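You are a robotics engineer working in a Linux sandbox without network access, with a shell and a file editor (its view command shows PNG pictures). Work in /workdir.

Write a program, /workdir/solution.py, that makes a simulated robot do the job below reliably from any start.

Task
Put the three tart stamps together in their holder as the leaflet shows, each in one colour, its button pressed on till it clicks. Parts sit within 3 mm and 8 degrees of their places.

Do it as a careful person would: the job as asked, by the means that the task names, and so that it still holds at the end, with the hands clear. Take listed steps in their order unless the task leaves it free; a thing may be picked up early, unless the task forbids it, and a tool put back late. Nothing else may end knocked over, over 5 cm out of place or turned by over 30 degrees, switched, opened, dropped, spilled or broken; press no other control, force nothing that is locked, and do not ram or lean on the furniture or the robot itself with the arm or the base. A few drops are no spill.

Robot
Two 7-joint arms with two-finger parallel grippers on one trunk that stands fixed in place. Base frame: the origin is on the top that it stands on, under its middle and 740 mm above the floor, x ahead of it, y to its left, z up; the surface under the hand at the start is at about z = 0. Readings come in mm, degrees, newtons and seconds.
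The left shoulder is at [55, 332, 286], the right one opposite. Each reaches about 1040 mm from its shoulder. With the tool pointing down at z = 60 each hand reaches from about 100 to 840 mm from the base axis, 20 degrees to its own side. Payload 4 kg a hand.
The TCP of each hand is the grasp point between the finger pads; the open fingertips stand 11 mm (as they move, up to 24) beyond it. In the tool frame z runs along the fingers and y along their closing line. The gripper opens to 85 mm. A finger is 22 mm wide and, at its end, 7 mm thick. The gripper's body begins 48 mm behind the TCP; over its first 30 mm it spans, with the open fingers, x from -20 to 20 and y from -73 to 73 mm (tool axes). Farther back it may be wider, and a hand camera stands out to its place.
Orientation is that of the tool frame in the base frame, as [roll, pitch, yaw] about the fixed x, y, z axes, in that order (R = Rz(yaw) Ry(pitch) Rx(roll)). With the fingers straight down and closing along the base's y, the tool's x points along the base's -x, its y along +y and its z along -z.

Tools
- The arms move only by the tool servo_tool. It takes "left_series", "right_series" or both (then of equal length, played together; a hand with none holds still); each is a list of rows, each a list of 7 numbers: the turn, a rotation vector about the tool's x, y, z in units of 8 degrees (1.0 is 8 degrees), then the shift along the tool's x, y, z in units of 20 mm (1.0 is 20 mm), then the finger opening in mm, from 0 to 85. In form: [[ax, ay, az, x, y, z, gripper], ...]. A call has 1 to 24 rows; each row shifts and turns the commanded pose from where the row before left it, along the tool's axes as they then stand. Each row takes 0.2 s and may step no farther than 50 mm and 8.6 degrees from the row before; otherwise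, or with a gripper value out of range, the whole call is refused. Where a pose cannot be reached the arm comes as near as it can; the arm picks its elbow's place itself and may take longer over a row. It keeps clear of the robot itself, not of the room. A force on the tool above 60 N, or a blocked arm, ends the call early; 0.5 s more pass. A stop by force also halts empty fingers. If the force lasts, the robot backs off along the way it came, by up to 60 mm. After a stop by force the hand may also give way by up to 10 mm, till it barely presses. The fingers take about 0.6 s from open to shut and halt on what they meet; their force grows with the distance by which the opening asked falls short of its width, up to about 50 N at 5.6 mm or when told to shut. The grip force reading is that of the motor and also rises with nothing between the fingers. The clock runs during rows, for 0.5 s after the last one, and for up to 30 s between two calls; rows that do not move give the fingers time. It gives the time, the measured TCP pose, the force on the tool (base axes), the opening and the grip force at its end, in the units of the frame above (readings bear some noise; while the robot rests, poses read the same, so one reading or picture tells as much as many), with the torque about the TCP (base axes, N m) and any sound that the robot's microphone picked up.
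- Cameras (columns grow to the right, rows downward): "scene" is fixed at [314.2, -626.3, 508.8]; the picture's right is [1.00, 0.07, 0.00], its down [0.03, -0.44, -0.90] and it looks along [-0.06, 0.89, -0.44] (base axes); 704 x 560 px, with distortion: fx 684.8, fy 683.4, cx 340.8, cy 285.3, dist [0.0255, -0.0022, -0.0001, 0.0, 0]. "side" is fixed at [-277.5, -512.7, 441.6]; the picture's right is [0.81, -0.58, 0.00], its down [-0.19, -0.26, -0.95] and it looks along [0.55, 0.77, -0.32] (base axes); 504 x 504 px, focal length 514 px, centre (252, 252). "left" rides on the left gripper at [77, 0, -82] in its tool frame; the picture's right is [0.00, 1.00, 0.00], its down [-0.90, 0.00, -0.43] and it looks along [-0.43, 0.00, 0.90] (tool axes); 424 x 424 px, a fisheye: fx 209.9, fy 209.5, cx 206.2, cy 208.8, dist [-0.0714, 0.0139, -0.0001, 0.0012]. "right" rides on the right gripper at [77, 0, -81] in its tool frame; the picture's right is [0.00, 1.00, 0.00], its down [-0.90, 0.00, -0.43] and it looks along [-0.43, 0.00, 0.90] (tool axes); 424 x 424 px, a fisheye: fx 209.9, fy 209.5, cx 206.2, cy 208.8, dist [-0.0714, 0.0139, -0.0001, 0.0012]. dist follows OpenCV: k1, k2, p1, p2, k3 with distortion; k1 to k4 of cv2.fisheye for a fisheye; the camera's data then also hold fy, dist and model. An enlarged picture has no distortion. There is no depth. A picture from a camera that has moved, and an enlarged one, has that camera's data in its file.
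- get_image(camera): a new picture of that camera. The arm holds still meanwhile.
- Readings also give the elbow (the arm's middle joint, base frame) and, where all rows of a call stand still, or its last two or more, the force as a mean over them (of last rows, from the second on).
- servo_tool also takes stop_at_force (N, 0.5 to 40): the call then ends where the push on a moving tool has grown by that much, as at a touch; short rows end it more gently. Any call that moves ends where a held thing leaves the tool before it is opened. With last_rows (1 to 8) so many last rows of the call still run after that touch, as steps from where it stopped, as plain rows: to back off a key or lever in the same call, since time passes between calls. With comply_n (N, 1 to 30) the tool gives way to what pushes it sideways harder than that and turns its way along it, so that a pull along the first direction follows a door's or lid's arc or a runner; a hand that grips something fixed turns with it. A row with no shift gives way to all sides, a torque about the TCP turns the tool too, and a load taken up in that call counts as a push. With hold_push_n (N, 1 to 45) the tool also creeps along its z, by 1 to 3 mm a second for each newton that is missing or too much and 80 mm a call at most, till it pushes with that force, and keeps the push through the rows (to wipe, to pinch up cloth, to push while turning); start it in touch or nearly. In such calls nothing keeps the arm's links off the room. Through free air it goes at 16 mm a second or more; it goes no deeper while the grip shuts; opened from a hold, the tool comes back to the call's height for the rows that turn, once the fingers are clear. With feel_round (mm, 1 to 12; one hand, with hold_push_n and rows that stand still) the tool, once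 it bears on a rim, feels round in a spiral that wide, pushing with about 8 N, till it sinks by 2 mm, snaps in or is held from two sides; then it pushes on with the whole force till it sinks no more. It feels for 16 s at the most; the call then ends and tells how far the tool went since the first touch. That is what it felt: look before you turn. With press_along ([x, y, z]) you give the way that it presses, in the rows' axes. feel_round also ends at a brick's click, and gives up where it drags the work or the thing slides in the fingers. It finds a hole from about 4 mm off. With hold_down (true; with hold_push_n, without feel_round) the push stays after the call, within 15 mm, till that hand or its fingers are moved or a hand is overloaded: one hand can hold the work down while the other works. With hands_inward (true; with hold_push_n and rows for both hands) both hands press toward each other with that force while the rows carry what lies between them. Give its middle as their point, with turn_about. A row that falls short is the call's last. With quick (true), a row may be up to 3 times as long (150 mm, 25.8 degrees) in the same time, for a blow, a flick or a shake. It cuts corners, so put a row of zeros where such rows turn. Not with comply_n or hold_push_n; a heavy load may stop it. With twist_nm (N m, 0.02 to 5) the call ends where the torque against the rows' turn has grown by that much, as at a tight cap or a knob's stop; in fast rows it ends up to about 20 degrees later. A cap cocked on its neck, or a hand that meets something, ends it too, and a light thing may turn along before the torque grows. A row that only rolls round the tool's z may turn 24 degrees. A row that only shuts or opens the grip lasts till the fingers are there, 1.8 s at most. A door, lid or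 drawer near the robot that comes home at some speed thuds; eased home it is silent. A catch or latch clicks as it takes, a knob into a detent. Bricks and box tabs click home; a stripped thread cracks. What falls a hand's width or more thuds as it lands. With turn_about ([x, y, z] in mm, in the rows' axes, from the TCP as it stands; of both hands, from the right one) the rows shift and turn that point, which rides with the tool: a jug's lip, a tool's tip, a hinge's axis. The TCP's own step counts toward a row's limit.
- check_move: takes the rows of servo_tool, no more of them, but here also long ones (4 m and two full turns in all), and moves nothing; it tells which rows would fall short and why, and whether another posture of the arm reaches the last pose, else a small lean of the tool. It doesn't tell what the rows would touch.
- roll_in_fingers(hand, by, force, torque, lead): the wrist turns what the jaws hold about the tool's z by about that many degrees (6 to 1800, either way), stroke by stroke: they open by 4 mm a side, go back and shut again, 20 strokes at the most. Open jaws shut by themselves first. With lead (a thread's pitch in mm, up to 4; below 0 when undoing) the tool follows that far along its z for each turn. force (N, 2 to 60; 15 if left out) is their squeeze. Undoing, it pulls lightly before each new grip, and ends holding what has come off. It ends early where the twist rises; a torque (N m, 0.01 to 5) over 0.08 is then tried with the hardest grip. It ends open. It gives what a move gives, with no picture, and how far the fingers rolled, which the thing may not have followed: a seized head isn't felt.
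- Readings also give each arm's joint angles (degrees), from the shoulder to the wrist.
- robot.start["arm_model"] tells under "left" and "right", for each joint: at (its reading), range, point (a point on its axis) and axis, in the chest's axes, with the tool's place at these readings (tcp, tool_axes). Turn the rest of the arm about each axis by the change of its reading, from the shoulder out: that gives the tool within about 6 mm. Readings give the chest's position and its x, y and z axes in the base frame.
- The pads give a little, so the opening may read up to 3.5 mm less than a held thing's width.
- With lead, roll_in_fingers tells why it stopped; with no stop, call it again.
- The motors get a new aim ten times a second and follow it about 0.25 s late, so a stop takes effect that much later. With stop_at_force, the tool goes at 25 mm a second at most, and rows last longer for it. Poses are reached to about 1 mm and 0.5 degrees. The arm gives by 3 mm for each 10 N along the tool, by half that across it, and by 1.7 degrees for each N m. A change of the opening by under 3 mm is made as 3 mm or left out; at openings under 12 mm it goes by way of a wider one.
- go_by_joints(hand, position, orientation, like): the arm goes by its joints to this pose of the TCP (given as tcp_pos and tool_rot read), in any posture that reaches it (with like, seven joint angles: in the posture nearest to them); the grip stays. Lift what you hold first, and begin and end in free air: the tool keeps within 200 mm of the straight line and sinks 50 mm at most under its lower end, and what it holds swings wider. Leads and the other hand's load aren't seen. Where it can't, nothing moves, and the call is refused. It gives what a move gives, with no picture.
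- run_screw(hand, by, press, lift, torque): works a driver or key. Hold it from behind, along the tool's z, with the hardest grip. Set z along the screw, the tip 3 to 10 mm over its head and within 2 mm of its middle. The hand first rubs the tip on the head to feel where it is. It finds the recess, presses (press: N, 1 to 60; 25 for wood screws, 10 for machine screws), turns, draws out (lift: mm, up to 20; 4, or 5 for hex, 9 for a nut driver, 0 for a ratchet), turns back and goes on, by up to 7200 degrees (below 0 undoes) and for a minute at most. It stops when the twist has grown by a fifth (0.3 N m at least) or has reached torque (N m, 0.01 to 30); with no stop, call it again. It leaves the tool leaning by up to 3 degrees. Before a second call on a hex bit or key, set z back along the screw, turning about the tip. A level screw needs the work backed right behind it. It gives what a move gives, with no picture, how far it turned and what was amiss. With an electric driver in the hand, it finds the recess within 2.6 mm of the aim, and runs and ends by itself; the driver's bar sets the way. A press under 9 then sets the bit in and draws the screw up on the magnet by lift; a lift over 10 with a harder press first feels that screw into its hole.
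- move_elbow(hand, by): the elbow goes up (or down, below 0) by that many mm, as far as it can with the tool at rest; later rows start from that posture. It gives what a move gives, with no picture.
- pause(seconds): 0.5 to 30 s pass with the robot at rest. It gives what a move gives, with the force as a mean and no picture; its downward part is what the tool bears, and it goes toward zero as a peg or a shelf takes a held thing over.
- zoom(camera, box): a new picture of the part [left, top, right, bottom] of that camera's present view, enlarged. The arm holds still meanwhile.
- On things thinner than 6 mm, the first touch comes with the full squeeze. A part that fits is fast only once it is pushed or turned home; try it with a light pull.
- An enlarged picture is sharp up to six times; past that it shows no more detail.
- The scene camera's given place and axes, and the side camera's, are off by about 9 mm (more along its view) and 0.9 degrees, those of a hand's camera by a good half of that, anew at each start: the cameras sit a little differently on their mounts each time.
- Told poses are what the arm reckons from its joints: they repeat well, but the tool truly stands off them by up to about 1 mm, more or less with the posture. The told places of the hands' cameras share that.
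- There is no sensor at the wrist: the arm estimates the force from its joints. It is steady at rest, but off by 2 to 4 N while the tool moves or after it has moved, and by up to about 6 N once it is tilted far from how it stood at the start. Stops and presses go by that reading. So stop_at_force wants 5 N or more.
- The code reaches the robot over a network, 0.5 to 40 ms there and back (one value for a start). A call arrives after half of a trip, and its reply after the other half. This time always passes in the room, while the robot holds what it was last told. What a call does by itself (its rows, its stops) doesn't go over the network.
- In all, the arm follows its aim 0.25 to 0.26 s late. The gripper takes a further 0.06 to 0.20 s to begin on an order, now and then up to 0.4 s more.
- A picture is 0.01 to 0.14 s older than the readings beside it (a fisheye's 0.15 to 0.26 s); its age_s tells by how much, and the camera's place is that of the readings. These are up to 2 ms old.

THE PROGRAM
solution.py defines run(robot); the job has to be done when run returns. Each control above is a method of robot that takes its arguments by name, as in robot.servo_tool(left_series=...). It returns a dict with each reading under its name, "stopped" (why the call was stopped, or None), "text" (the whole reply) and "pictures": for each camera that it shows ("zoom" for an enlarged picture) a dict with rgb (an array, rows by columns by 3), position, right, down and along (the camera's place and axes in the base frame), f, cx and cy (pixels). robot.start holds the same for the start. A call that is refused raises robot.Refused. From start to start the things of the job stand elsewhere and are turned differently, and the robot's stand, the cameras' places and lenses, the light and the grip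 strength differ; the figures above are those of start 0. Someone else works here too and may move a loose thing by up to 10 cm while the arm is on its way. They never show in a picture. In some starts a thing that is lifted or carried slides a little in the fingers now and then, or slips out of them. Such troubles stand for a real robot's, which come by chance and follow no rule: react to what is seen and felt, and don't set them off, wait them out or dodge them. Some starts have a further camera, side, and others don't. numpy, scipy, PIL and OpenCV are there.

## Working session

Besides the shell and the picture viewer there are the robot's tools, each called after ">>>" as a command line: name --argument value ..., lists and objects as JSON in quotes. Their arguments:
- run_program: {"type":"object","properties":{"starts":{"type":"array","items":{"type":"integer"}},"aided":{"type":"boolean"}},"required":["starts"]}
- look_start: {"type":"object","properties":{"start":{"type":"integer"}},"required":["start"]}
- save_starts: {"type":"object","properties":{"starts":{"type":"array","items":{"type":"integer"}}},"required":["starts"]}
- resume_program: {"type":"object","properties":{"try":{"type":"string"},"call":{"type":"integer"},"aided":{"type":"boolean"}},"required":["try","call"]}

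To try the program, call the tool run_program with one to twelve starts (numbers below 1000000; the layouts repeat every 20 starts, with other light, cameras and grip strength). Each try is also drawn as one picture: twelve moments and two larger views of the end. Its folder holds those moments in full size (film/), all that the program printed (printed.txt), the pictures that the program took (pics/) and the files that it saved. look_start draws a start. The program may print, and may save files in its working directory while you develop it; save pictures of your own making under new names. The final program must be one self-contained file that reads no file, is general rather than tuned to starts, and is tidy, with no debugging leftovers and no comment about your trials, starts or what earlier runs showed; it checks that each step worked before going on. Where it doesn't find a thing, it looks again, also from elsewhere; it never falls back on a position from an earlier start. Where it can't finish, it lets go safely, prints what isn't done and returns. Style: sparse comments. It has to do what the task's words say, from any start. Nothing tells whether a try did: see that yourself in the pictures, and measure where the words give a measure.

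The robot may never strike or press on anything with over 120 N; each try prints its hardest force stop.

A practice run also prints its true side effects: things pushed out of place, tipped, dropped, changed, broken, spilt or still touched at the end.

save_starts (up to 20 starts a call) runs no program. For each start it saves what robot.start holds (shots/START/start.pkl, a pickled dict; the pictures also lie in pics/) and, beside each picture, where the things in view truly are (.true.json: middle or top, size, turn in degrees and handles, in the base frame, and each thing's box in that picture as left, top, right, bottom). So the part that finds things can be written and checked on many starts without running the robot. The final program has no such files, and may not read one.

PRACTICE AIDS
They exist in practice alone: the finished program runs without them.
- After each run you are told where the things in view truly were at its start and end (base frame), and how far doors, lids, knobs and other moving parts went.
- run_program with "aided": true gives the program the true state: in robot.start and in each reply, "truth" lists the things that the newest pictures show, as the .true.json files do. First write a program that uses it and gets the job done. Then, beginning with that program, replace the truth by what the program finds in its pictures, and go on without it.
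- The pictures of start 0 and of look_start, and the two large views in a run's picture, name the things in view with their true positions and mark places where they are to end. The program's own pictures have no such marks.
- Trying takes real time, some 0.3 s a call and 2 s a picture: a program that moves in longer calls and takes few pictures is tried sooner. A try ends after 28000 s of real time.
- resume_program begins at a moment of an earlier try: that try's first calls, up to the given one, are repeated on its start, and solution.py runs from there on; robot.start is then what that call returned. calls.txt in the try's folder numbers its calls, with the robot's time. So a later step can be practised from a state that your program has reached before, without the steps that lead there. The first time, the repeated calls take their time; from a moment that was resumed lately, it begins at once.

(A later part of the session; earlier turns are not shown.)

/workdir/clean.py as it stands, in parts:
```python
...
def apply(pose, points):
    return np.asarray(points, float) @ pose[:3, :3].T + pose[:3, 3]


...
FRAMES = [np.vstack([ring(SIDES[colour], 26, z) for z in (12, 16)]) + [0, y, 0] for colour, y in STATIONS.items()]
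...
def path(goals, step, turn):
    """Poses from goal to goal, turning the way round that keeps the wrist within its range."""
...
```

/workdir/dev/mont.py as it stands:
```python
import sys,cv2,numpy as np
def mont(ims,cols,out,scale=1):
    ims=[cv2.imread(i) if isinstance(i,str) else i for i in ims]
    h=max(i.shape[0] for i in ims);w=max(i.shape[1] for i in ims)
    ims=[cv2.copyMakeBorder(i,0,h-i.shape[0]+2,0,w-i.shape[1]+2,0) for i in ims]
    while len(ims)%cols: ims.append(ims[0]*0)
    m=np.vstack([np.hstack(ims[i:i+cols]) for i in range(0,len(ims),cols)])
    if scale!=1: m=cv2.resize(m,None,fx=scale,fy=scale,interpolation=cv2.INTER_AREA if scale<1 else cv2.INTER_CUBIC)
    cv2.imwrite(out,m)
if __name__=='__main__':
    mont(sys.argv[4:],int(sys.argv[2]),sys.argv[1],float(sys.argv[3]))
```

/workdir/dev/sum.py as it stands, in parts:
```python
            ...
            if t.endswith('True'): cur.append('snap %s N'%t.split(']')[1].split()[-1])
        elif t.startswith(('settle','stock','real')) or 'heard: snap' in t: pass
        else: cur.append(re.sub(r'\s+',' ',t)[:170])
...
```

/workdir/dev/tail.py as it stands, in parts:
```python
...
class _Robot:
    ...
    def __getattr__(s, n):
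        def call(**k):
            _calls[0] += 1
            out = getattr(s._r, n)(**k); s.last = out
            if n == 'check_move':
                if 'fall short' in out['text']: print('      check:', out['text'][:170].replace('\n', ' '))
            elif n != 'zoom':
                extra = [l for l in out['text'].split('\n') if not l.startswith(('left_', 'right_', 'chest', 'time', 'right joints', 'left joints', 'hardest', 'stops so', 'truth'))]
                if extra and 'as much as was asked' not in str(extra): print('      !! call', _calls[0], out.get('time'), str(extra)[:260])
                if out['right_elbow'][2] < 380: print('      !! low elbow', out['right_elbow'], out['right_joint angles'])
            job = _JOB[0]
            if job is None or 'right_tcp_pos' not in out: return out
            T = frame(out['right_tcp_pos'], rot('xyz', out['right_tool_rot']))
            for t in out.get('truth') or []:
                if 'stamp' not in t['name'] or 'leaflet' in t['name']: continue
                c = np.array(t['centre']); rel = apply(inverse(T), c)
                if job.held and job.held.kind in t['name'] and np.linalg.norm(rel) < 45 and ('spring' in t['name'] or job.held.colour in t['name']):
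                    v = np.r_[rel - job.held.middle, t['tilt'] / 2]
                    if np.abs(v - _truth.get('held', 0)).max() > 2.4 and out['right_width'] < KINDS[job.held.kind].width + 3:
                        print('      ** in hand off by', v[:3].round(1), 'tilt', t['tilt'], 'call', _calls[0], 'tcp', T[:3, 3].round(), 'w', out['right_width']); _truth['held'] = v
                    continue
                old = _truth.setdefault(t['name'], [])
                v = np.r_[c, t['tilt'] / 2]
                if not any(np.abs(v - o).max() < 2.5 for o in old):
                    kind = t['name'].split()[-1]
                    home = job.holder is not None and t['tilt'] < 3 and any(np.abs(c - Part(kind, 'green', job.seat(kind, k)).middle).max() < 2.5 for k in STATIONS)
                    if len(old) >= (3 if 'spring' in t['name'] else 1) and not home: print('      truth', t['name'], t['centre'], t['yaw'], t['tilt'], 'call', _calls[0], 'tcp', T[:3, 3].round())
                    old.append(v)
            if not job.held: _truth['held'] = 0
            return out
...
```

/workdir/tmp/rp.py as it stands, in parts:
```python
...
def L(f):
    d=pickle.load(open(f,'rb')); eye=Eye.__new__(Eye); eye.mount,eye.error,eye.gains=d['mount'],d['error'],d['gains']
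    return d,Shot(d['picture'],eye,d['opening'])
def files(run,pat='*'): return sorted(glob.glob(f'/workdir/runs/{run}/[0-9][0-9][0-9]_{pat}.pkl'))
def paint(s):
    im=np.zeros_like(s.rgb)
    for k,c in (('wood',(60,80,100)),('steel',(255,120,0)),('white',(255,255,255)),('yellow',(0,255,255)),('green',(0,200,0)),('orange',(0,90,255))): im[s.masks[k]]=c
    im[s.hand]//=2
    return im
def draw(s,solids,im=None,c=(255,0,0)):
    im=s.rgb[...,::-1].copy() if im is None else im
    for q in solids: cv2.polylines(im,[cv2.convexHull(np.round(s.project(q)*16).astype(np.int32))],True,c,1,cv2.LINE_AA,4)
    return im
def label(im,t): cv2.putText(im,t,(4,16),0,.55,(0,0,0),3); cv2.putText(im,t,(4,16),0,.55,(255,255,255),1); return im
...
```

>>> run_program --starts '[52,58,47]' --aided true

```text
start 52: the program ran to its end; ended at 590 s after 466 calls; force stops 0; side effects: none; picture: runs/015_start52/film.png
truly, at the start (base frame, mm): yellow stamp plunger middle [271.0, 348.0, 34.0], turned -87.0 degrees; yellow stamp shell middle [175.0, 168.0, 17.0], turned 96.0 degrees; stamp spring middle [93.0, 55.0, 11.0], turned 59.0 degrees; green stamp plunger middle [451.0, 269.0, 34.0], turned -103.0 degrees; green stamp shell middle [193.0, -175.0, 17.0], turned 86.0 degrees; stamp spring middle [144.0, -1.0, 11.0], turned 44.0 degrees; orange stamp plunger middle [361.0, 253.0, 34.0], turned 77.0 degrees; orange stamp shell middle [391.0, -46.0, 17.0], turned -130.0 degrees; stamp spring middle [458.0, 80.0, 11.0], turned 86.0 degrees; yellow stamp button middle [381.0, 171.0, 10.0], turned 57.0 degrees; green stamp button middle [203.0, 251.0, 10.0], turned 157.0 degrees; orange stamp button middle [212.0, 52.0, 10.0], turned 91.0 degrees;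 tart stamp leaflet middle [597.0, 61.0, 133.0], turned -89.0 degrees; brass thumb nut middle [370.0, -197.0, 9.0], turned -90.0 degrees; bearing block middle [280.0, -204.0, 15.0], turned -90.0 degrees; brass thumb nut middle [370.0, -255.0, 9.0], turned -90.0 degrees
truly, at the end (base frame, mm): yellow stamp plunger middle [299.0, 162.0, 46.0], turned -90.0 degrees; yellow stamp shell middle [299.0, 163.0, 33.0], turned 96.0 degrees; stamp spring middle [300.0, 18.0, 61.0], turned 59.0 degrees; green stamp plunger middle [300.0, 90.0, 46.0], turned 0.0 degrees; green stamp shell middle [300.0, 90.0, 33.0], turned 90.0 degrees; stamp spring middle [300.0, 90.0, 61.0], turned 45.0 degrees; orange stamp plunger middle [300.0, 18.0, 46.0], turned 90.0 degrees; orange stamp shell middle [300.0, 18.0, 33.0], turned -151.0 degrees; stamp spring middle [299.0, 163.0, 61.0], turned 105.0 degrees; yellow stamp button middle [299.0, 162.0, 83.0], turned 56.0 degrees; green stamp button middle [300.0, 90.0, 83.0], turned 156.0 degrees; orange stamp button middle [300.0, 18.0, 83.0], turned 90.0 degrees; bearing block middle [280.0, -204.0, 15.0], turned -90.0 degrees; brass thumb nut middle [370.0, -197.0, 9.0], turned -90.0 degrees; tart stamp leaflet middle [597.0, 61.0, 133.0], turned -89.0 degrees; bearing block middle [280.0, -256.0, 15.0], turned -90.0 degrees
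real s 544 calls 466 shots 99

start 58: the program ran to its end; ended at 981 s after 759 calls; force stops 0; side effects: none; picture: runs/015_start58/film.png
truly, at the start (base frame, mm): yellow stamp plunger middle [388.0, 283.0, 34.0], turned -157.0 degrees; yellow stamp shell middle [153.0, 239.0, 17.0], turned -157.0 degrees; stamp spring middle [275.0, 323.0, 11.0], turned 137.0 degrees; green stamp plunger middle [151.0, 339.0, 34.0], turned 94.0 degrees; green stamp shell middle [161.0, 108.0, 17.0], turned -18.0 degrees; stamp spring middle [441.0, -46.0, 11.0], turned -8.0 degrees; orange stamp plunger middle [339.0, 406.0, 34.0], turned -140.0 degrees; orange stamp shell middle [450.0, 101.0, 17.0], turned 40.0 degrees; stamp spring middle [377.0, -83.0, 11.0], turned 12.0 degrees; yellow stamp button middle [355.0, -14.0, 10.0], turned 82.0 degrees; green stamp button middle [227.0, 196.0, 10.0], turned 59.0 degrees; orange stamp button middle [381.0, 125.0, 10.0], turned -166.0 degrees; tart stamp leaflet middle [609.0, 112.0, 133.0], turned -89.0 degrees; brass thumb nut middle [370.0, -147.0, 9.0], turned -90.0 degrees; bearing block middle [280.0, -154.0, 15.0], turned -90.0 degrees; brass thumb nut middle [370.0, -205.0, 9.0], turned -90.0 degrees
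truly, at the end (base frame, mm): yellow stamp plunger middle [301.0, 212.0, 46.0], turned -158.0 degrees; yellow stamp shell middle [301.0, 212.0, 33.0], turned -153.0 degrees; stamp spring middle [301.0, 213.0, 61.0], turned 140.0 degrees; green stamp plunger middle [300.0, 140.0, 46.0], turned 90.0 degrees; green stamp shell middle [300.0, 140.0, 33.0], turned 0.0 degrees; stamp spring middle [299.0, 141.0, 61.0], turned 16.0 degrees; orange stamp plunger middle [300.0, 68.0, 46.0], turned -91.0 degrees; orange stamp shell middle [300.0, 68.0, 33.0], turned -32.0 degrees; stamp spring middle [300.0, 69.0, 61.0], turned 3.0 degrees; yellow stamp button middle [301.0, 212.0, 83.0], turned 82.0 degrees; green stamp button middle [59.0, -25.0, 12.0], turned -148.0 degrees; orange stamp button middle [381.0, 125.0, 10.0], turned -166.0 degrees; bearing block middle [280.0, -154.0, 15.0], turned -90.0 degrees; brass thumb nut middle [370.0, -147.0, 9.0], turned -90.0 degrees; bearing block middle [280.0, -206.0, 15.0], turned -90.0 degrees; brass thumb nut middle [370.0, -205.0, 9.0], turned -90.0 degrees
green button: stopped in row 6 (right hand): the held thing left the tool; the commanded pose is now the measured one
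Not done: the green button is not in place
real s 901 calls 759 shots 109

start 47: the program ran to its end; ended at 541 s after 468 calls; force stops 0; side effects: none; picture: runs/015_start47/film.png
truly, at the start (base frame, mm): yellow stamp plunger middle [212.0, 185.0, 34.0], turned 86.0 degrees; yellow stamp shell middle [383.0, 128.0, 17.0], turned 1.0 degrees; stamp spring middle [158.0, 312.0, 11.0], turned -135.0 degrees; green stamp plunger middle [312.0, 314.0, 34.0], turned 106.0 degrees; green stamp shell middle [382.0, -46.0, 17.0], turned 21.0 degrees; stamp spring middle [161.0, 194.0, 11.0], turned -12.0 degrees; orange stamp plunger middle [382.0, 246.0, 34.0], turned -61.0 degrees; orange stamp shell middle [387.0, 58.0, 17.0], turned -38.0 degrees; stamp spring middle [447.0, 67.0, 11.0], turned -100.0 degrees; yellow stamp button middle [215.0, 105.0, 10.0], turned 28.0 degrees; green stamp button middle [117.0, 130.0, 10.0], turned -102.0 degrees; orange stamp button middle [117.0, -21.0, 10.0], turned 100.0 degrees; tart stamp leaflet middle [614.0, 215.0, 133.0], turned -90.0 degrees; brass thumb nut middle [370.0, -147.0, 9.0], turned -90.0 degrees; bearing block middle [280.0, -154.0, 15.0], turned -90.0 degrees; brass thumb nut middle [370.0, -205.0, 9.0], turned -90.0 degrees
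truly, at the end (base frame, mm): yellow stamp plunger middle [300.0, 211.0, 46.0], turned 90.0 degrees; yellow stamp shell middle [300.0, 211.0, 33.0], turned 1.0 degrees; stamp spring middle [299.0, 67.0, 61.0], turned -136.0 degrees; green stamp plunger middle [300.0, 139.0, 46.0], turned 90.0 degrees; green stamp shell middle [301.0, 140.0, 33.0], turned 0.0 degrees; stamp spring middle [300.0, 211.0, 61.0], turned -12.0 degrees; orange stamp plunger middle [300.0, 68.0, 46.0], turned -90.0 degrees; orange stamp shell middle [300.0, 68.0, 33.0], turned 30.0 degrees; stamp spring middle [301.0, 139.0, 61.0], turned -82.0 degrees; yellow stamp button middle [300.0, 211.0, 83.0], turned 28.0 degrees; green stamp button middle [300.0, 139.0, 83.0], turned -100.0 degrees; orange stamp button middle [117.0, -21.0, 10.0], turned 100.0 degrees; bearing block middle [280.0, -154.0, 15.0], turned -90.0 degrees; brass thumb nut middle [370.0, -147.0, 9.0], turned -90.0 degrees; bearing block middle [280.0, -206.0, 15.0], turned -90.0 degrees; brass thumb nut middle [370.0, -205.0, 9.0], turned -90.0 degrees
Not done: the orange button is not in place
real s 505 calls 468 shots 103
```

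```bash
cd /workdir && python3 dev/sum.py '014*' '015*'
```

```text
# 014_start40
   gpl c55 s19 h105>118 l30>30 z 55 | !! call 74 98.6 ['heard: thud', 'stopped in row 8 (right hand): the held thing left the tool; the commanded pose is now the measured one'] | truth green stamp plunger [253.0, 173.0, 53.0] -150.0 8 call 74 tcp [254. 133. 180.] | green plunger: stopped in row 8 (right hand): the held thing left the tool; the commanded pose is now the measured one | truth green stamp plunger [270.0, 172.0, 50.0] -122.0 0 call 75 tcp [254. 133. 180.] | Not done: the green plunger is not in place
   ok ypl:t0.0
# 014_start50
   gpl c57 s19 h30>122 l30>30 z 55 | hold [ 0.62 -0.09 -1.27] 2.02 0.6 0.54 | t3.5 | t3.4 | t4.4 | t1.0
   ysh c133 s32 h45>46 l0>0 z 29 | t0.4 | placed [-0.23 -1.8 ] 0.71
   ssp c225 s50 h120>120 l10>10 z 29 | sight [-0.18 -1.71] 1.7 0.78 | t0.0
   obu c384 s80 h-15>45 l-30>-30 z 29 | study [ 0. -0.02 0.82] 0.41 | t1.3 | snap 27.1 N
   ok ypl:t-1.2 opl:t-1.2 gsh:t0.3 osh:t-0.1 ssp:t0.1 ssp:t0.1 ybu:t0.9,19.1N gbu:t0.9,31.9N
# 014_start56
   ssp c283 s69 h0>2 l10>10 z 29 | hold [-0.21 0.08 -1.47] 1.53 0.65 0.63 | t22.7 | t0.0
   ok ypl:t0.4 gpl:t-0.1 opl:t0.4 ysh:t0.3 gsh:t-0.2 osh:t-0.3 ssp:t0.1 ssp:t0.0 ybu:t1.4,29.7N gbu:t1.1,21.8N obu:t1.0,20.9N
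# 015_start47
   obu c363 s79 h15>13 l-20>-20 z 29 | take [118.12 -20.67] 2.7 0.00
   obu c376 s82 h15>14 l-20>-20 z 29 | take [117.88 -20.7 ] 2.5 0.00
   obu c389 s85 h15>14 l-20>-20 z 29 | take [117.89 -20.48] -0.2 0.00
   obu c402 s88 h15>16 l-20>-20 z 29 | take [118.01 -20.75] -1.3 0.00
   obu c415 s91 h15>16 l-20>-20 z 29 | take [118.15 -20.41] 0.3 0.00
   obu c428 s94 h15>17 l-20>-20 z 29 | take [117.89 -20.57] 0.4 0.00
   obu c441 s97 h15>16 l-20>-20 z 29 | take [117.65 -20.52] 2.9 0.00
   obu c454 s100 h15>15 l-20>-20 z 29 | take [117.97 -20.64] 0.5 0.00 | Not done: the orange button is not in place
   ok ypl:t-0.1 gpl:t-0.1 opl:t0.1 ysh:t0.4 gsh:t0.0 osh:t0.2 ssp:t-0.1 ssp:t-0.2 ssp:t0.0 ybu:t0.9,27.9N gbu:t1.5,27.1N
# 015_start52
   !! call 1 4.4 ['head pan, tilt: [14.8, 63.3]']
   !! call 2 8.5 ['head pan, tilt: [14.8, 63.3]']
   !! call 5 11.3 ['head pan, tilt: [14.8, 63.3]']
   !! call 8 14.2 ['head pan, tilt: [14.8, 63.3]']
   !! call 11 16.8 ['head pan, tilt: [14.8, 63.3]']
   !! call 14 20.6 ['head pan, tilt: [14.8, 63.3]']
   !! call 16 23.9 ['head pan, tilt: [14.8, 63.3]']
   !! call 18 27.7 ['head pan, tilt: [14.8, 63.3]']
   !! call 20 31.2 ['head pan, tilt: [14.8, 63.3]']
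   !! call 22 33.5 ['head pan, tilt: [14.8, 63.3]']
   ypl c25 s13 h105>105 l20>20 z 56 | !! call 27 43.8 ['head pan, tilt: [14.8, 63.3]'] | !! call 29 45.9 ['head pan, tilt: [14.8, 63.3]'] | truth yellow stamp plunger [325.0, 338.0, 34.0] -87.0 0 call 29 tcp [271. 344. 113.] | !! call 30 47.7 ['head pan, tilt: [14.8, 63.3]'] | take [273.4 346.6] 0.5 0.00 | !! call 32 49.1 ['head pan, tilt: [14.8, 63.3]'] | !! call 34 50.0 ['head pan, tilt: [14.8, 63.3]'] | !! call 35 51.6 ['head pan, tilt: [14.8, 63.3]'] | confirm [272.35 347.82] 0.5 0.00
   ypl c39 s17 h30>31 l20>20 z 56 | !! call 41 56.3 ['head pan, tilt: [14.8, 63.3]'] | !! call 43 58.4 ['head pan, tilt: [14.8, 63.3]'] | !! call 44 60.1 ['head pan, tilt: [14.8, 63.3]'] | !! call 46 61.0 ['head pan, tilt: [14.8, 63.3]'] | !! call 47 63.9 ['head pan, tilt: [14.8, 63.3]'] | !! call 48 65.2 ['head pan, tilt: [14.8, 63.3]'] | !! call 49 66.6 ['head pan, tilt: [14.8, 63.3]'] | !! call 50 67.9 ['head pan, tilt: [14.8, 63.3]'] | !! call 51 69.2 ['head pan, tilt: [14.8, 63.3]'] | !! call 52 70.9 ['head pan, tilt: [14.8, 63.3]'] | !! call 55 72.7 ['head pan, tilt: [14.8, 63.3]'] | !! call 56 75.2 ['head pan, tilt: [14.8, 63.3]'] | !! call 59 77.2 ['head pan, tilt: [14.8, 63.3]'] | !! call 60 80.0 ['head pan, tilt: [14.8, 63.3]'] | !! call 61 81.3 ['head pan, tilt: [14.8, 63.3]'] | !! call 62 82.6 ['head pan, tilt: [14.8, 63.3]'] | !! call 63 83.9 ['head pan, tilt: [14.8, 63.3]'] | !! call 64 86.8 ['head pan, tilt: [14.8, 63.3]'] | t-0.2 | !! call 65 88.8 ['head pan, tilt: [14.8, 63.3]'] | !! call 66 90.7 ['head pan, tilt: [14.8, 63.3]'] | !! call 68 92.4 ['head pan, tilt: [14.8, 63.3]']
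   gpl c71 s23 h15>117 l20>20 z 56 | !! call 73 95.6 ['head pan, tilt: [14.8, 63.3]'] | !! call 75 97.8 ['head pan, tilt: [14.8, 63.3]'] | !! call 76 99.5 ['head pan, tilt: [14.8, 63.3]'] | !! call 78 100.3 ['head pan, tilt: [14.8, 63.3]'] | !! call 79 103.4 ['head pan, tilt: [14.8, 63.3]'] | !! call 80 104.7 ['head pan, tilt: [14.8, 63.3]'] | !! call 81 106.5 ['head pan, tilt: [14.8, 63.3]'] | !! call 84 108.3 ['head pan, tilt: [14.8, 63.3]'] | !! call 85 112.0 ['head pan, tilt: [14.8, 63.3]'] | !! call 88 114.0 ['head pan, tilt: [14.8, 63.3]'] | !! call 89 116.9 ['head pan, tilt: [14.8, 63.3]'] | !! call 90 118.2 ['head pan, tilt: [14.8, 63.3]'] | !! call 91 119.6 ['head pan, tilt: [14.8, 63.3]'] | !! call 92 120.9 ['head pan, tilt: [14.8, 63.3]'] | t0.1 | !! call 94 125.6 ['head pan, tilt: [14.8, 63.3]'] | !! call 95 127.5 ['head pan, tilt: [14.8, 63.3]'] | !! call 97 129.2 ['head pan, tilt: [14.8, 63.3]']
   opl c100 s29 h0>14 l10>10 z 57 | !! call 102 135.0 ['head pan, tilt: [14.8, 63.3]'] | !! call 104 136.9 ['head pan, tilt: [14.8, 63.3]'] | !! call 105 138.6 ['head pan, tilt: [14.8, 63.3]'] | !! call 107 139.5 ['head pan, tilt: [14.8, 63.3]'] | !! call 108 142.2 ['head pan, tilt: [14.8, 63.3]'] | !! call 109 143.6 ['head pan, tilt: [14.8, 63.3]'] | !! call 110 144.9 ['head pan, tilt: [14.8, 63.3]'] | !! call 111 146.2 ['head pan, tilt: [14.8, 63.3]'] | !! call 112 147.7 ['head pan, tilt: [14.8, 63.3]'] | !! call 115 149.5 ['head pan, tilt: [14.8, 63.3]'] | !! call 116 152.2 ['head pan, tilt: [14.8, 63.3]'] | !! call 119 153.8 ['head pan, tilt: [14.8, 63.3]'] | !! call 120 156.6 ['head pan, tilt: [14.8, 63.3]'] | !! call 121 157.9 ['head pan, tilt: [14.8, 63.3]'] | !! call 122 159.2 ['head pan, tilt: [14.8, 63.3]'] | t2.4 | !! call 124 163.2 ['head pan, tilt: [14.8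, 63.3]'] | !! call 126 164.8 ['head pan, tilt: [14.8, 63.3]'] | t2.9 | !! call 128 168.1 ['head pan, tilt: [14.8, 63.3]'] | !! call 129 169.4 ['head pan, tilt: [14.8, 63.3]'] | !! call 130 170.7 ['head pan, tilt: [14.8, 63.3]'] | !! call 131 172.0 ['head pan, tilt: [14.8, 63.3]'] | !! call 132 173.3 ['head pan, tilt: [14.8, 63.3]'] | t4.1 | !! call 134 176.4 ['head pan, tilt: [14.8, 63.3]'] | !! call 135 177.7 ['head pan, tilt: [14.8, 63.3]'] | !! call 136 179.0 ['head pan, tilt: [14.8, 63.3]'] | !! call 137 180.3 ['head pan, tilt: [14.8, 63.3]'] | !! call 138 181.7 ['head pan, tilt: [14.8, 63.3]'] | t0.1 | !! call 140 186.2 ['head pan, tilt: [14.8, 63.3]'] | !! call 141 188.1 ['head pan, tilt: [14.8, 63.3]'] | !! call 143 189.7 ['head pan, tilt: [14.8, 63.3]'] | !! call 146 192.9 ['head pan, tilt: [14.8, 63.3]'] | !! call 147 195.8 ['head pan, tilt: [14.8, 63.3]'] | !! call 150 199.1 ['head pan, tilt: [14.8, 63.3]'] | !! call 153 202.0 ['head pan, tilt: [14.8, 63.3]'] | !! call 156 204.6 ['head pan, tilt: [14.8, 63.3]']
   ysh c160 s44 h30>30 l0>0 z 29 | !! call 162 212.4 ['head pan, tilt: [14.8, 63.3]'] | !! call 164 214.6 ['head pan, tilt: [14.8, 63.3]'] | !! call 165 216.3 ['head pan, tilt: [14.8, 63.3]'] | !! call 167 217.2 ['head pan, tilt: [14.8, 63.3]'] | !! call 168 219.3 ['head pan, tilt: [14.8, 63.3]'] | !! call 169 220.6 ['head pan, tilt: [14.8, 63.3]'] | !! call 170 221.9 ['head pan, tilt: [14.8, 63.3]'] | !! call 171 223.2 ['head pan, tilt: [14.8, 63.3]'] | !! call 172 224.5 ['head pan, tilt: [14.8, 63.3]'] | !! call 173 226.2 ['head pan, tilt: [14.8, 63.3]'] | !! call 176 228.1 ['head pan, tilt: [14.8, 63.3]'] | !! call 177 229.8 ['head pan, tilt: [14.8, 63.3]'] | !! call 180 231.2 ['head pan, tilt: [14.8, 63.3]'] | !! call 181 233.1 ['head pan, tilt: [14.8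, 63.3]'] | !! call 182 234.5 ['head pan, tilt: [14.8, 63.3]'] | !! call 183 235.8 ['head pan, tilt: [14.8, 63.3]'] | !! call 184 237.1 ['head pan, tilt: [14.8, 63.3]'] | !! call 185 241.6 ['head pan, tilt: [14.8, 63.3]'] | !! call 186 244.5 ['head pan, tilt: [14.8, 63.3]'] | t0.1 | !! call 187 246.7 ['head pan, tilt: [14.8, 63.3]'] | !! call 188 249.0 ['head pan, tilt: [14.8, 63.3]'] | !! call 190 250.3 ['head pan, tilt: [14.8, 63.3]']
   gsh c193 s50 h86>90 l-10>-10 z 29 | !! call 195 253.8 ['head pan, tilt: [14.8, 63.3]'] | !! call 197 255.7 ['head pan, tilt: [14.8, 63.3]'] | !! call 198 257.4 ['head pan, tilt: [14.8, 63.3]'] | !! call 200 258.3 ['head pan, tilt: [14.8, 63.3]'] | !! call 201 260.6 ['head pan, tilt: [14.8, 63.3]'] | !! call 202 261.9 ['head pan, tilt: [14.8, 63.3]'] | !! call 203 263.3 ['head pan, tilt: [14.8, 63.3]'] | !! call 204 265.0 ['head pan, tilt: [14.8, 63.3]'] | !! call 207 266.8 ['head pan, tilt: [14.8, 63.3]'] | !! call 208 269.5 ['head pan, tilt: [14.8, 63.3]'] | !! call 211 270.5 ['head pan, tilt: [14.8, 63.3]'] | !! call 212 272.5 ['head pan, tilt: [14.8, 63.3]'] | !! call 213 277.0 ['head pan, tilt: [14.8, 63.3]'] | t-0.0 | !! call 215 281.9 ['head pan, tilt: [14.8, 63.3]'] | !! call 216 284.2 ['head pan, tilt: [14.8, 63.3]'] | !! call 218 285.6 ['head pan, tilt: [14.8, 63.3]']
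   osh c221 s56 h110>90 l0>0 z 29 | !! call 223 288.4 ['head pan, tilt: [14.8, 63.3]'] | !! call 225 290.6 ['head pan, tilt: [14.8, 63.3]'] | !! call 226 292.3 ['head pan, tilt: [14.8, 63.3]'] | !! call 228 293.2 ['head pan, tilt: [14.8, 63.3]'] | !! call 229 295.3 ['head pan, tilt: [14.8, 63.3]'] | !! call 230 296.7 ['head pan, tilt: [14.8, 63.3]'] | !! call 231 298.0 ['head pan, tilt: [14.8, 63.3]'] | !! call 232 299.3 ['head pan, tilt: [14.8, 63.3]'] | !! call 233 300.6 ['head pan, tilt: [14.8, 63.3]'] | !! call 234 302.3 ['head pan, tilt: [14.8, 63.3]'] | !! call 237 304.1 ['head pan, tilt: [14.8, 63.3]'] | !! call 238 305.8 ['head pan, tilt: [14.8, 63.3]'] | !! call 241 307.3 ['head pan, tilt: [14.8, 63.3]'] | !! call 242 309.2 ['head pan, tilt: [14.8, 63.3]'] | !! call 243 310.5 ['head pan, tilt: [14.8, 63.3]'] | !! call 244 311.8 ['head pan, tilt: [14.8, 63.3]'] | !! call 245 313.1 ['head pan, tilt: [14.8, 63.3]'] | !! call 246 317.6 ['head pan, tilt: [14.8, 63.3]'] | t0.2 | !! call 248 322.7 ['head pan, tilt: [14.8, 63.3]'] | !! call 249 324.8 ['head pan, tilt: [14.8, 63.3]'] | !! call 251 326.4 ['head pan, tilt: [14.8, 63.3]']
   ssp c254 s62 h0>20 l30>30 z 30 | !! call 256 333.1 ['head pan, tilt: [14.8, 63.3]'] | !! call 258 336.2 ['head pan, tilt: [14.8, 63.3]'] | !! call 259 337.9 ['head pan, tilt: [14.8, 63.3]'] | !! call 261 338.8 ['head pan, tilt: [14.8, 63.3]'] | !! call 262 340.5 ['head pan, tilt: [14.8, 63.3]'] | !! call 263 341.8 ['head pan, tilt: [14.8, 63.3]'] | !! call 264 343.1 ['head pan, tilt: [14.8, 63.3]'] | !! call 265 344.9 ['head pan, tilt: [14.8, 63.3]'] | !! call 268 346.6 ['head pan, tilt: [14.8, 63.3]'] | !! call 269 349.2 ['head pan, tilt: [14.8, 63.3]'] | !! call 272 351.1 ['head pan, tilt: [14.8, 63.3]'] | !! call 273 352.6 ['head pan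, tilt: [14.8, 63.3]'] | t22.7 | !! call 275 356.4 ['head pan, tilt: [14.8, 63.3]'] | !! call 277 357.9 ['head pan, tilt: [14.8, 63.3]'] | !! call 278 359.2 ['head pan, tilt: [14.8, 63.3]'] | !! call 279 360.5 ['head pan, tilt: [14.8, 63.3]'] | !! call 280 361.8 ['head pan, tilt: [14.8, 63.3]'] | !! call 281 364.1 ['head pan, tilt: [14.8, 63.3]'] | !! call 282 367.0 ['head pan, tilt: [14.8, 63.3]'] | t0.0 | !! call 283 369.2 ['head pan, tilt: [14.8, 63.3]'] | !! call 284 370.9 ['head pan, tilt: [14.8, 63.3]'] | !! call 286 372.6 ['head pan, tilt: [14.8, 63.3]']
   ssp c289 s69 h45>46 l-10>-10 z 29 | !! call 291 377.8 ['head pan, tilt: [14.8, 63.3]'] | !! call 293 379.9 ['head pan, tilt: [14.8, 63.3]'] | !! call 294 381.7 ['head pan, tilt: [14.8, 63.3]'] | !! call 296 382.5 ['head pan, tilt: [14.8, 63.3]'] | !! call 297 384.2 ['head pan, tilt: [14.8, 63.3]'] | !! call 298 385.5 ['head pan, tilt: [14.8, 63.3]'] | !! call 299 386.8 ['head pan, tilt: [14.8, 63.3]'] | !! call 300 388.2 ['head pan, tilt: [14.8, 63.3]'] | !! call 301 389.5 ['head pan, tilt: [14.8, 63.3]'] | !! call 302 391.2 ['head pan, tilt: [14.8, 63.3]'] | !! call 305 393.0 ['head pan, tilt: [14.8, 63.3]'] | !! call 306 395.1 ['head pan, tilt: [14.8, 63.3]'] | !! call 309 396.5 ['head pan, tilt: [14.8, 63.3]'] | !! call 310 398.0 ['head pan, tilt: [14.8, 63.3]'] | !! call 311 399.3 ['head pan, tilt: [14.8, 63.3]'] | !! call 312 400.6 ['head pan, tilt: [14.8, 63.3]'] | !! call 313 401.9 ['head pan, tilt: [14.8, 63.3]'] | !! call 314 405.1 ['head pan, tilt: [14.8, 63.3]'] | !! call 315 408.0 ['head pan, tilt: [14.8, 63.3]'] | t-0.2 | !! call 316 410.1 ['head pan, tilt: [14.8, 63.3]'] | !! call 317 411.8 ['head pan, tilt: [14.8, 63.3]'] | !! call 319 413.4 ['head pan, tilt: [14.8, 63.3]']
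   ssp c322 s75 h60>60 l-20>-20 z 30 | !! call 324 417.8 ['head pan, tilt: [14.8, 63.3]'] | !! call 326 419.7 ['head pan, tilt: [14.8, 63.3]'] | !! call 327 421.4 ['head pan, tilt: [14.8, 63.3]'] | !! call 329 422.2 ['head pan, tilt: [14.8, 63.3]'] | !! call 330 423.9 ['head pan, tilt: [14.8, 63.3]'] | !! call 331 425.2 ['head pan, tilt: [14.8, 63.3]'] | !! call 332 426.6 ['head pan, tilt: [14.8, 63.3]'] | !! call 333 427.9 ['head pan, tilt: [14.8, 63.3]'] | !! call 334 429.2 ['head pan, tilt: [14.8, 63.3]'] | !! call 335 430.9 ['head pan, tilt: [14.8, 63.3]'] | !! call 338 432.7 ['head pan, tilt: [14.8, 63.3]'] | !! call 339 435.2 ['head pan, tilt: [14.8, 63.3]'] | !! call 342 436.6 ['head pan, tilt: [14.8, 63.3]'] | !! call 343 438.1 ['head pan, tilt: [14.8, 63.3]'] | !! call 344 439.4 ['head pan, tilt: [14.8, 63.3]'] | !! call 345 440.8 ['head pan, tilt: [14.8, 63.3]'] | !! call 346 442.1 ['head pan, tilt: [14.8, 63.3]'] | !! call 347 445.2 ['head pan, tilt: [14.8, 63.3]'] | !! call 348 448.1 ['head pan, tilt: [14.8, 63.3]'] | t-0.1 | !! call 349 450.1 ['head pan, tilt: [14.8, 63.3]'] | !! call 350 451.8 ['head pan, tilt: [14.8, 63.3]'] | !! call 352 453.3 ['head pan, tilt: [14.8, 63.3]']
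   ybu c355 s81 h0>-1 l0>0 z 28 | !! call 357 458.6 ['head pan, tilt: [14.8, 63.3]'] | !! call 359 460.9 ['head pan, tilt: [14.8, 63.3]'] | !! call 360 462.6 ['head pan, tilt: [14.8, 63.3]'] | !! call 362 463.5 ['head pan, tilt: [14.8, 63.3]'] | !! call 363 465.2 ['head pan, tilt: [14.8, 63.3]'] | !! call 364 466.6 ['head pan, tilt: [14.8, 63.3]'] | !! call 365 467.9 ['head pan, tilt: [14.8, 63.3]'] | !! call 366 469.6 ['head pan, tilt: [14.8, 63.3]'] | !! call 369 471.4 ['head pan, tilt: [14.8, 63.3]'] | !! call 370 473.3 ['head pan, tilt: [14.8, 63.3]'] | !! call 373 475.3 ['head pan, tilt: [14.8, 63.3]'] | !! call 374 476.8 ['head pan, tilt: [14.8, 63.3]'] | !! call 375 478.1 ['head pan, tilt: [14.8, 63.3]'] | !! call 376 479.4 ['head pan, tilt: [14.8, 63.3]'] | !! call 377 483.1 ['head pan, tilt: [14.8, 63.3]'] | t1.3 | !! call 378 484.3 ['head pan, tilt: [14.8, 63.3]'] | !! call 379 485.4 ['head pan, tilt: [14.8, 63.3]'] | !! call 380 486.5 ['head pan, tilt: [14.8, 63.3]'] | !! call 381 487.6 ['head pan, tilt: [14.8, 63.3]'] | snap 28.6 N | !! call 383 490.5 ['head pan, tilt: [14.8, 63.3]'] | !! call 384 492.0 ['head pan, tilt: [14.8, 63.3]'] | !! call 385 493.1 ['head pan, tilt: [14.8, 63.3]'] | !! call 387 494.6 ['head pan, tilt: [14.8, 63.3]']
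   gbu c390 s87 h60>60 l10>10 z 29 | !! call 392 500.1 ['head pan, tilt: [14.8, 63.3]'] | !! call 394 502.6 ['head pan, tilt: [14.8, 63.3]'] | !! call 395 504.3 ['head pan, tilt: [14.8, 63.3]'] | !! call 397 505.2 ['head pan, tilt: [14.8, 63.3]'] | !! call 398 506.9 ['head pan, tilt: [14.8, 63.3]'] | !! call 399 508.2 ['head pan, tilt: [14.8, 63.3]'] | !! call 400 509.6 ['head pan, tilt: [14.8, 63.3]'] | !! call 401 510.9 ['head pan, tilt: [14.8, 63.3]'] | !! call 402 512.2 ['head pan, tilt: [14.8, 63.3]'] | !! call 403 513.9 ['head pan, tilt: [14.8, 63.3]'] | !! call 406 515.7 ['head pan, tilt: [14.8, 63.3]'] | !! call 407 518.2 ['head pan, tilt: [14.8, 63.3]'] | !! call 410 520.0 ['head pan, tilt: [14.8, 63.3]'] | !! call 411 521.5 ['head pan, tilt: [14.8, 63.3]'] | !! call 412 522.9 ['head pan, tilt: [14.8, 63.3]'] | !! call 413 524.2 ['head pan, tilt: [14.8, 63.3]'] | !! call 414 525.5 ['head pan, tilt: [14.8, 63.3]'] | t1.4 | !! call 416 530.5 ['head pan, tilt: [14.8, 63.3]'] | !! call 417 531.6 ['head pan, tilt: [14.8, 63.3]'] | !! call 418 532.7 ['head pan, tilt: [14.8, 63.3]'] | !! call 419 533.8 ['head pan, tilt: [14.8, 63.3]'] | !! call 420 535.0 ['head pan, tilt: [14.8, 63.3]'] | !! call 421 536.1 ['head pan, tilt: [14.8, 63.3]'] | snap 32.6 N | !! call 423 538.9 ['head pan, tilt: [14.8, 63.3]'] | !! call 424 540.4 ['head pan, tilt: [14.8, 63.3]'] | !! call 425 541.5 ['head pan, tilt: [14.8, 63.3]'] | !! call 427 543.3 ['head pan, tilt: [14.8, 63.3]']
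   obu c430 s93 h0>-1 l10>10 z 29 | !! call 432 548.4 ['head pan, tilt: [14.8, 63.3]'] | !! call 434 550.9 ['head pan, tilt: [14.8, 63.3]'] | !! call 435 552.6 ['head pan, tilt: [14.8, 63.3]'] | !! call 437 553.5 ['head pan, tilt: [14.8, 63.3]'] | !! call 438 555.2 ['head pan, tilt: [14.8, 63.3]'] | !! call 439 556.5 ['head pan, tilt: [14.8, 63.3]'] | !! call 440 557.9 ['head pan, tilt: [14.8, 63.3]'] | !! call 441 559.2 ['head pan, tilt: [14.8, 63.3]'] | !! call 442 560.5 ['head pan, tilt: [14.8, 63.3]'] | !! call 443 562.2 ['head pan, tilt: [14.8, 63.3]'] | !! call 446 564.0 ['head pan, tilt: [14.8, 63.3]'] | !! call 447 565.6 ['head pan, tilt: [14.8, 63.3]'] | !! call 450 567.4 ['head pan, tilt: [14.8, 63.3]'] | !! call 451 568.9 ['head pan, tilt: [14.8, 63.3]'] | !! call 452 570.2 ['head pan, tilt: [14.8, 63.3]'] | !! call 453 571.5 ['head pan, tilt: [14.8, 63.3]'] | t1.2 | !! call 455 576.4 ['head pan, tilt: [14.8, 63.3]'] | !! call 456 577.5 ['head pan, tilt: [14.8, 63.3]'] | snap 16.9 N | !! call 458 580.0 ['head pan, tilt: [14.8, 63.3]'] | !! call 459 581.5 ['head pan, tilt: [14.8, 63.3]'] | !! call 460 582.6 ['head pan, tilt: [14.8, 63.3]'] | !! call 462 584.3 ['head pan, tilt: [14.8, 63.3]'] | !! call 465 588.0 ['head pan, tilt: [14.8, 63.3]'] | !! call 466 589.7 ['head pan, tilt: [14.8, 63.3]']
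   ok 
# 015_start58
   ypl c25 s13 h60>61 l10>10 z 57 | ** in hand off by [-0.2 2.5 -0. ] tilt 0 call 46 tcp [296. 208. 78.] w 8.0 | t0.0 | truth yellow stamp plunger [300.0, 211.0, 46.0] -156.0 0 call 52 tcp [297. 208. 129.]
   gpl c58 s19 h120>117 l30>30 z 55 | ** in hand off by [-2.4 2.6 -1.2] tilt 0 call 81 tcp [302. 134. 76.] w 8.0 | t2.8 | t3.2 | t2.6 | t4.0 | t2.8 | t4.3 | t4.1 | t4.0 | t2.6 | t4.0 | t3.3 | t4.0 | t4.6 | t4.5 | t3.4 | t3.9 | t3.3 | t4.8 | t4.8 | t4.0 | t3.9 | t4.0 | placed [-1.7 0.27] 0.44
   opl c205 s26 h75>124 l30>30 z 55 | ** in hand off by [-4.6 1.6 3.9] tilt 0 call 221 tcp [364. -28. 181.] w 8.0 | hold [-2.77 0.13 3.82] 4.08 0.57 0.42 | t8.8 | hold [-1.28 0. 2.24] 2.32 0.42 0.41 | ** in hand off by [-3.4 1.8 0.8] tilt 0 call 232 tcp [303. 61. 84.] w 8.0 | t6.4 | t6.5 | t4.9 | t6.3 | t6.3 | t5.2 | t6.3 | t6.6 | t5.0 | t6.3 | t6.3 | t6.3 | t6.7 | t6.5 | t4.9 | t6.5 | t6.6 | t6.2 | t6.5 | t6.5 | t6.5 | truth orange stamp plunger [298.0, 68.0, 49.0] -97.0 7 call 341 tcp [305. 63. 130.] | placed [-1.49 -0.78] 0.35
   ysh c346 s33 h75>75 l10>10 z 29 | ** in hand off by [-0.9 2.4 -0.5] tilt 0 call 362 tcp [149. 238. 140.] w 42.9 | t0.3 | truth yellow stamp shell [300.0, 211.0, 33.0] -153.0 0 call 372 tcp [297. 208. 126.]
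   gsh c377 s39 h72>91 l0>0 z 29 | ** in hand off by [-1.6 2.5 -0.8] tilt 0 call 398 tcp [298. 139. 92.] w 43.2 | t-0.3 | placed [-1.76 -0.5 ] 0.68
   osh c409 s45 h162>91 l-10>-10 z 29 | ** in hand off by [-3.2 -0.1 1. ] tilt 0 call 425 tcp [445. 102. 143.] w 43.2 | sight [-0.51 -1.84] 55.3 0.35 | t43.6 | t43.7 | t43.3 | t43.7 | ** in hand off by [-2. 2.3 0.8] tilt 0 call 452 tcp [301. 70. 92.] w 43.2 | t43.5 | t43.4 | t43.5 | t43.5 | t43.4 | t43.4 | t2.4 | truth orange stamp plunger [299.0, 65.0, 48.0] -90.0 5 call 479 tcp [298. 68. 52.] | t2.5 | truth orange stamp plunger [302.0, 65.0, 48.0] -90.0 5 call 486 tcp [301. 68. 52.] | t7.2 | t2.6 | t0.9 | placed [-1.74 0.02] 0.67
   ssp c550 s62 h-15>6 l20>20 z 30 | ** in hand off by [ 0.6 -0.5 -0.5] tilt 5 call 569 tcp [289. 129. 145.] w 13.6 | t22.1 | t-0.4
   ssp c588 s69 h75>76 l-10>-10 z 29 | t0.1 | placed [-1.45 2.23] 0.79
   ybu c620 s75 h105>105 l0>0 z 28 | t0.8 | ** in hand off by [-2.2 2.9 -0.2] tilt 2 call 644 tcp [300. 212. 100.] w 27.2 | snap 21.5 N | truth yellow stamp button [301.0, 212.0, 83.0] 82.0 0 call 648 tcp [300. 211. 130.]
   gbu c653 s81 h15>16 l10>10 z 29 | truth green stamp button [203.0, 197.0, 10.0] 62.0 0 call 657 tcp [223. 195. 62.] | truth green stamp button [160.0, 198.0, 10.0] 66.0 0 call 658 tcp [222. 195. 52.] | take [223.06 195.15] -0.6 0.00 | confirm [225.62 196.31] -0.6 0.00
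   gbu c667 s85 h30>30 l10>10 z 29 | take [158.99 198.24] -1.2 0.34 | !! call 684 908.4 ['heard: thud', 'stopped in row 6 (right hand): the held thing left the tool; the commanded pose is now the measured one'] | truth green stamp button [69.0, 0.0, 31.0] 73.0 46 call 684 tcp [254. 108. 176.] | green button: stopped in row 6 (right hand): the held thing left the tool; the commanded pose is now the measured one | truth green stamp button [59.0, -25.0, 12.0] -148.0 59 call 685 tcp [254. 108. 176.]
   gbu c701 s96 h-15>125 l-30>-30 z 29 | confirm [ 57.94 -26.6 ] 0.4 0.33
   gbu c706 s97 h-30>131 l-30>-30 z 32 | confirm [ 57.77 -26.67] -0.7 0.32 | take [ 57.04 -26.3 ] -1.9 0.14 | confirm [ 57.87 -26.47] 1.0 0.32
   gbu c719 s100 h-30>130 l-30>-30 z 32 | confirm [ 57.56 -26.16] 0.6 0.32 | take [ 57.52 -26.01] -0.2 0.13 | confirm [ 57.47 -26.48] -1.8 0.32
   gbu c732 s103 h-30>133 l-30>-30 z 32 | confirm [ 57.37 -26.45] -0.7 0.33 | take [ 57.37 -26.38] -2.5 0.14 | confirm [ 57.59 -26.51] 0.2 0.34
   gbu c745 s106 h-30>131 l-30>-30 z 32 | confirm [ 57.61 -26.48] -1.1 0.33 | take [ 56.98 -25.93] -2.9 0.13 | confirm [ 57.33 -26.55] 0.8 0.33 | Not done: the green button is not in place
   ok ssp:t23.1,t0.5
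```

```bash
cd /workdir && sed -i "s/'hardest', 'stops so', 'truth'))/'hardest', 'stops so', 'truth', 'head pan'))/" dev/tail.py && sed -i "s/or 'heard: snap' in t: pass/or 'heard: snap' in t or 'head pan' in t: pass/" dev/sum.py && grep -h holder runs/01[345]_start*/log.txt && cat > tmp/t8.py <<'EOF'
from rp import *
ims=[]
for run,ns in (('015_start47',(79,80)),('014_start40',(21,22,23,24,25)),('015_start58',(8,9,10,11,12,15,16,96,97,98))):
    for n in ns:
        f=files(run)[n]; d,s=L(f)
        im=s.rgb[...,::-1].copy()
        if 'bearings' in f:
            d2,_=L(files(run)[13]); s.eye.error=d2['error']; draw(s,[apply(d2['holder'],q) for q in FRAMES],im)
        ims.append(label(im,run[-2:]+' '+os.path.basename(f)[:-4]))
        if run[-2:]=='47' and n==80: ims.append(paint(s))
mont(ims,6,'/workdir/tmp/a.png',.6)
EOF
cd tmp && python3 t8.py
```

```text
  holder [300.51  90.21] 0.01 eye [-2.74  1.74 12.38] [-0.42  0.17 -0.59]
  holder [300.16 190.44] 0.25 eye [1.64 2.   2.56] [0.18 0.67 0.06]
  holder [249.85 139.4 ] 0.2 eye [ 1.99 -3.06 -9.88] [-0.28  0.7  -0.06]
  holder [249.59  90.48] -0.08 eye [-2.91 -2.69 -2.81] [0.21 0.07 0.07]
  holder [250.15  90.32] 0.23 eye [-2.45 -4.68  6.66] [ 0.02  0.16 -0.44]
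  holder [300.3  139.49] 0.28 eye [-6.74  0.02  3.68] [ 0.23  0.62 -0.84]
  holder [299.72  90.56] -0.25 eye [ 1.02 -6.05  7.09] [ 0.64  0.36 -0.06]
  holder [298.38 139.46] 0.98 eye [ 1.94 -3.2  -4.65] [-0.52  0.07 -0.15]
```

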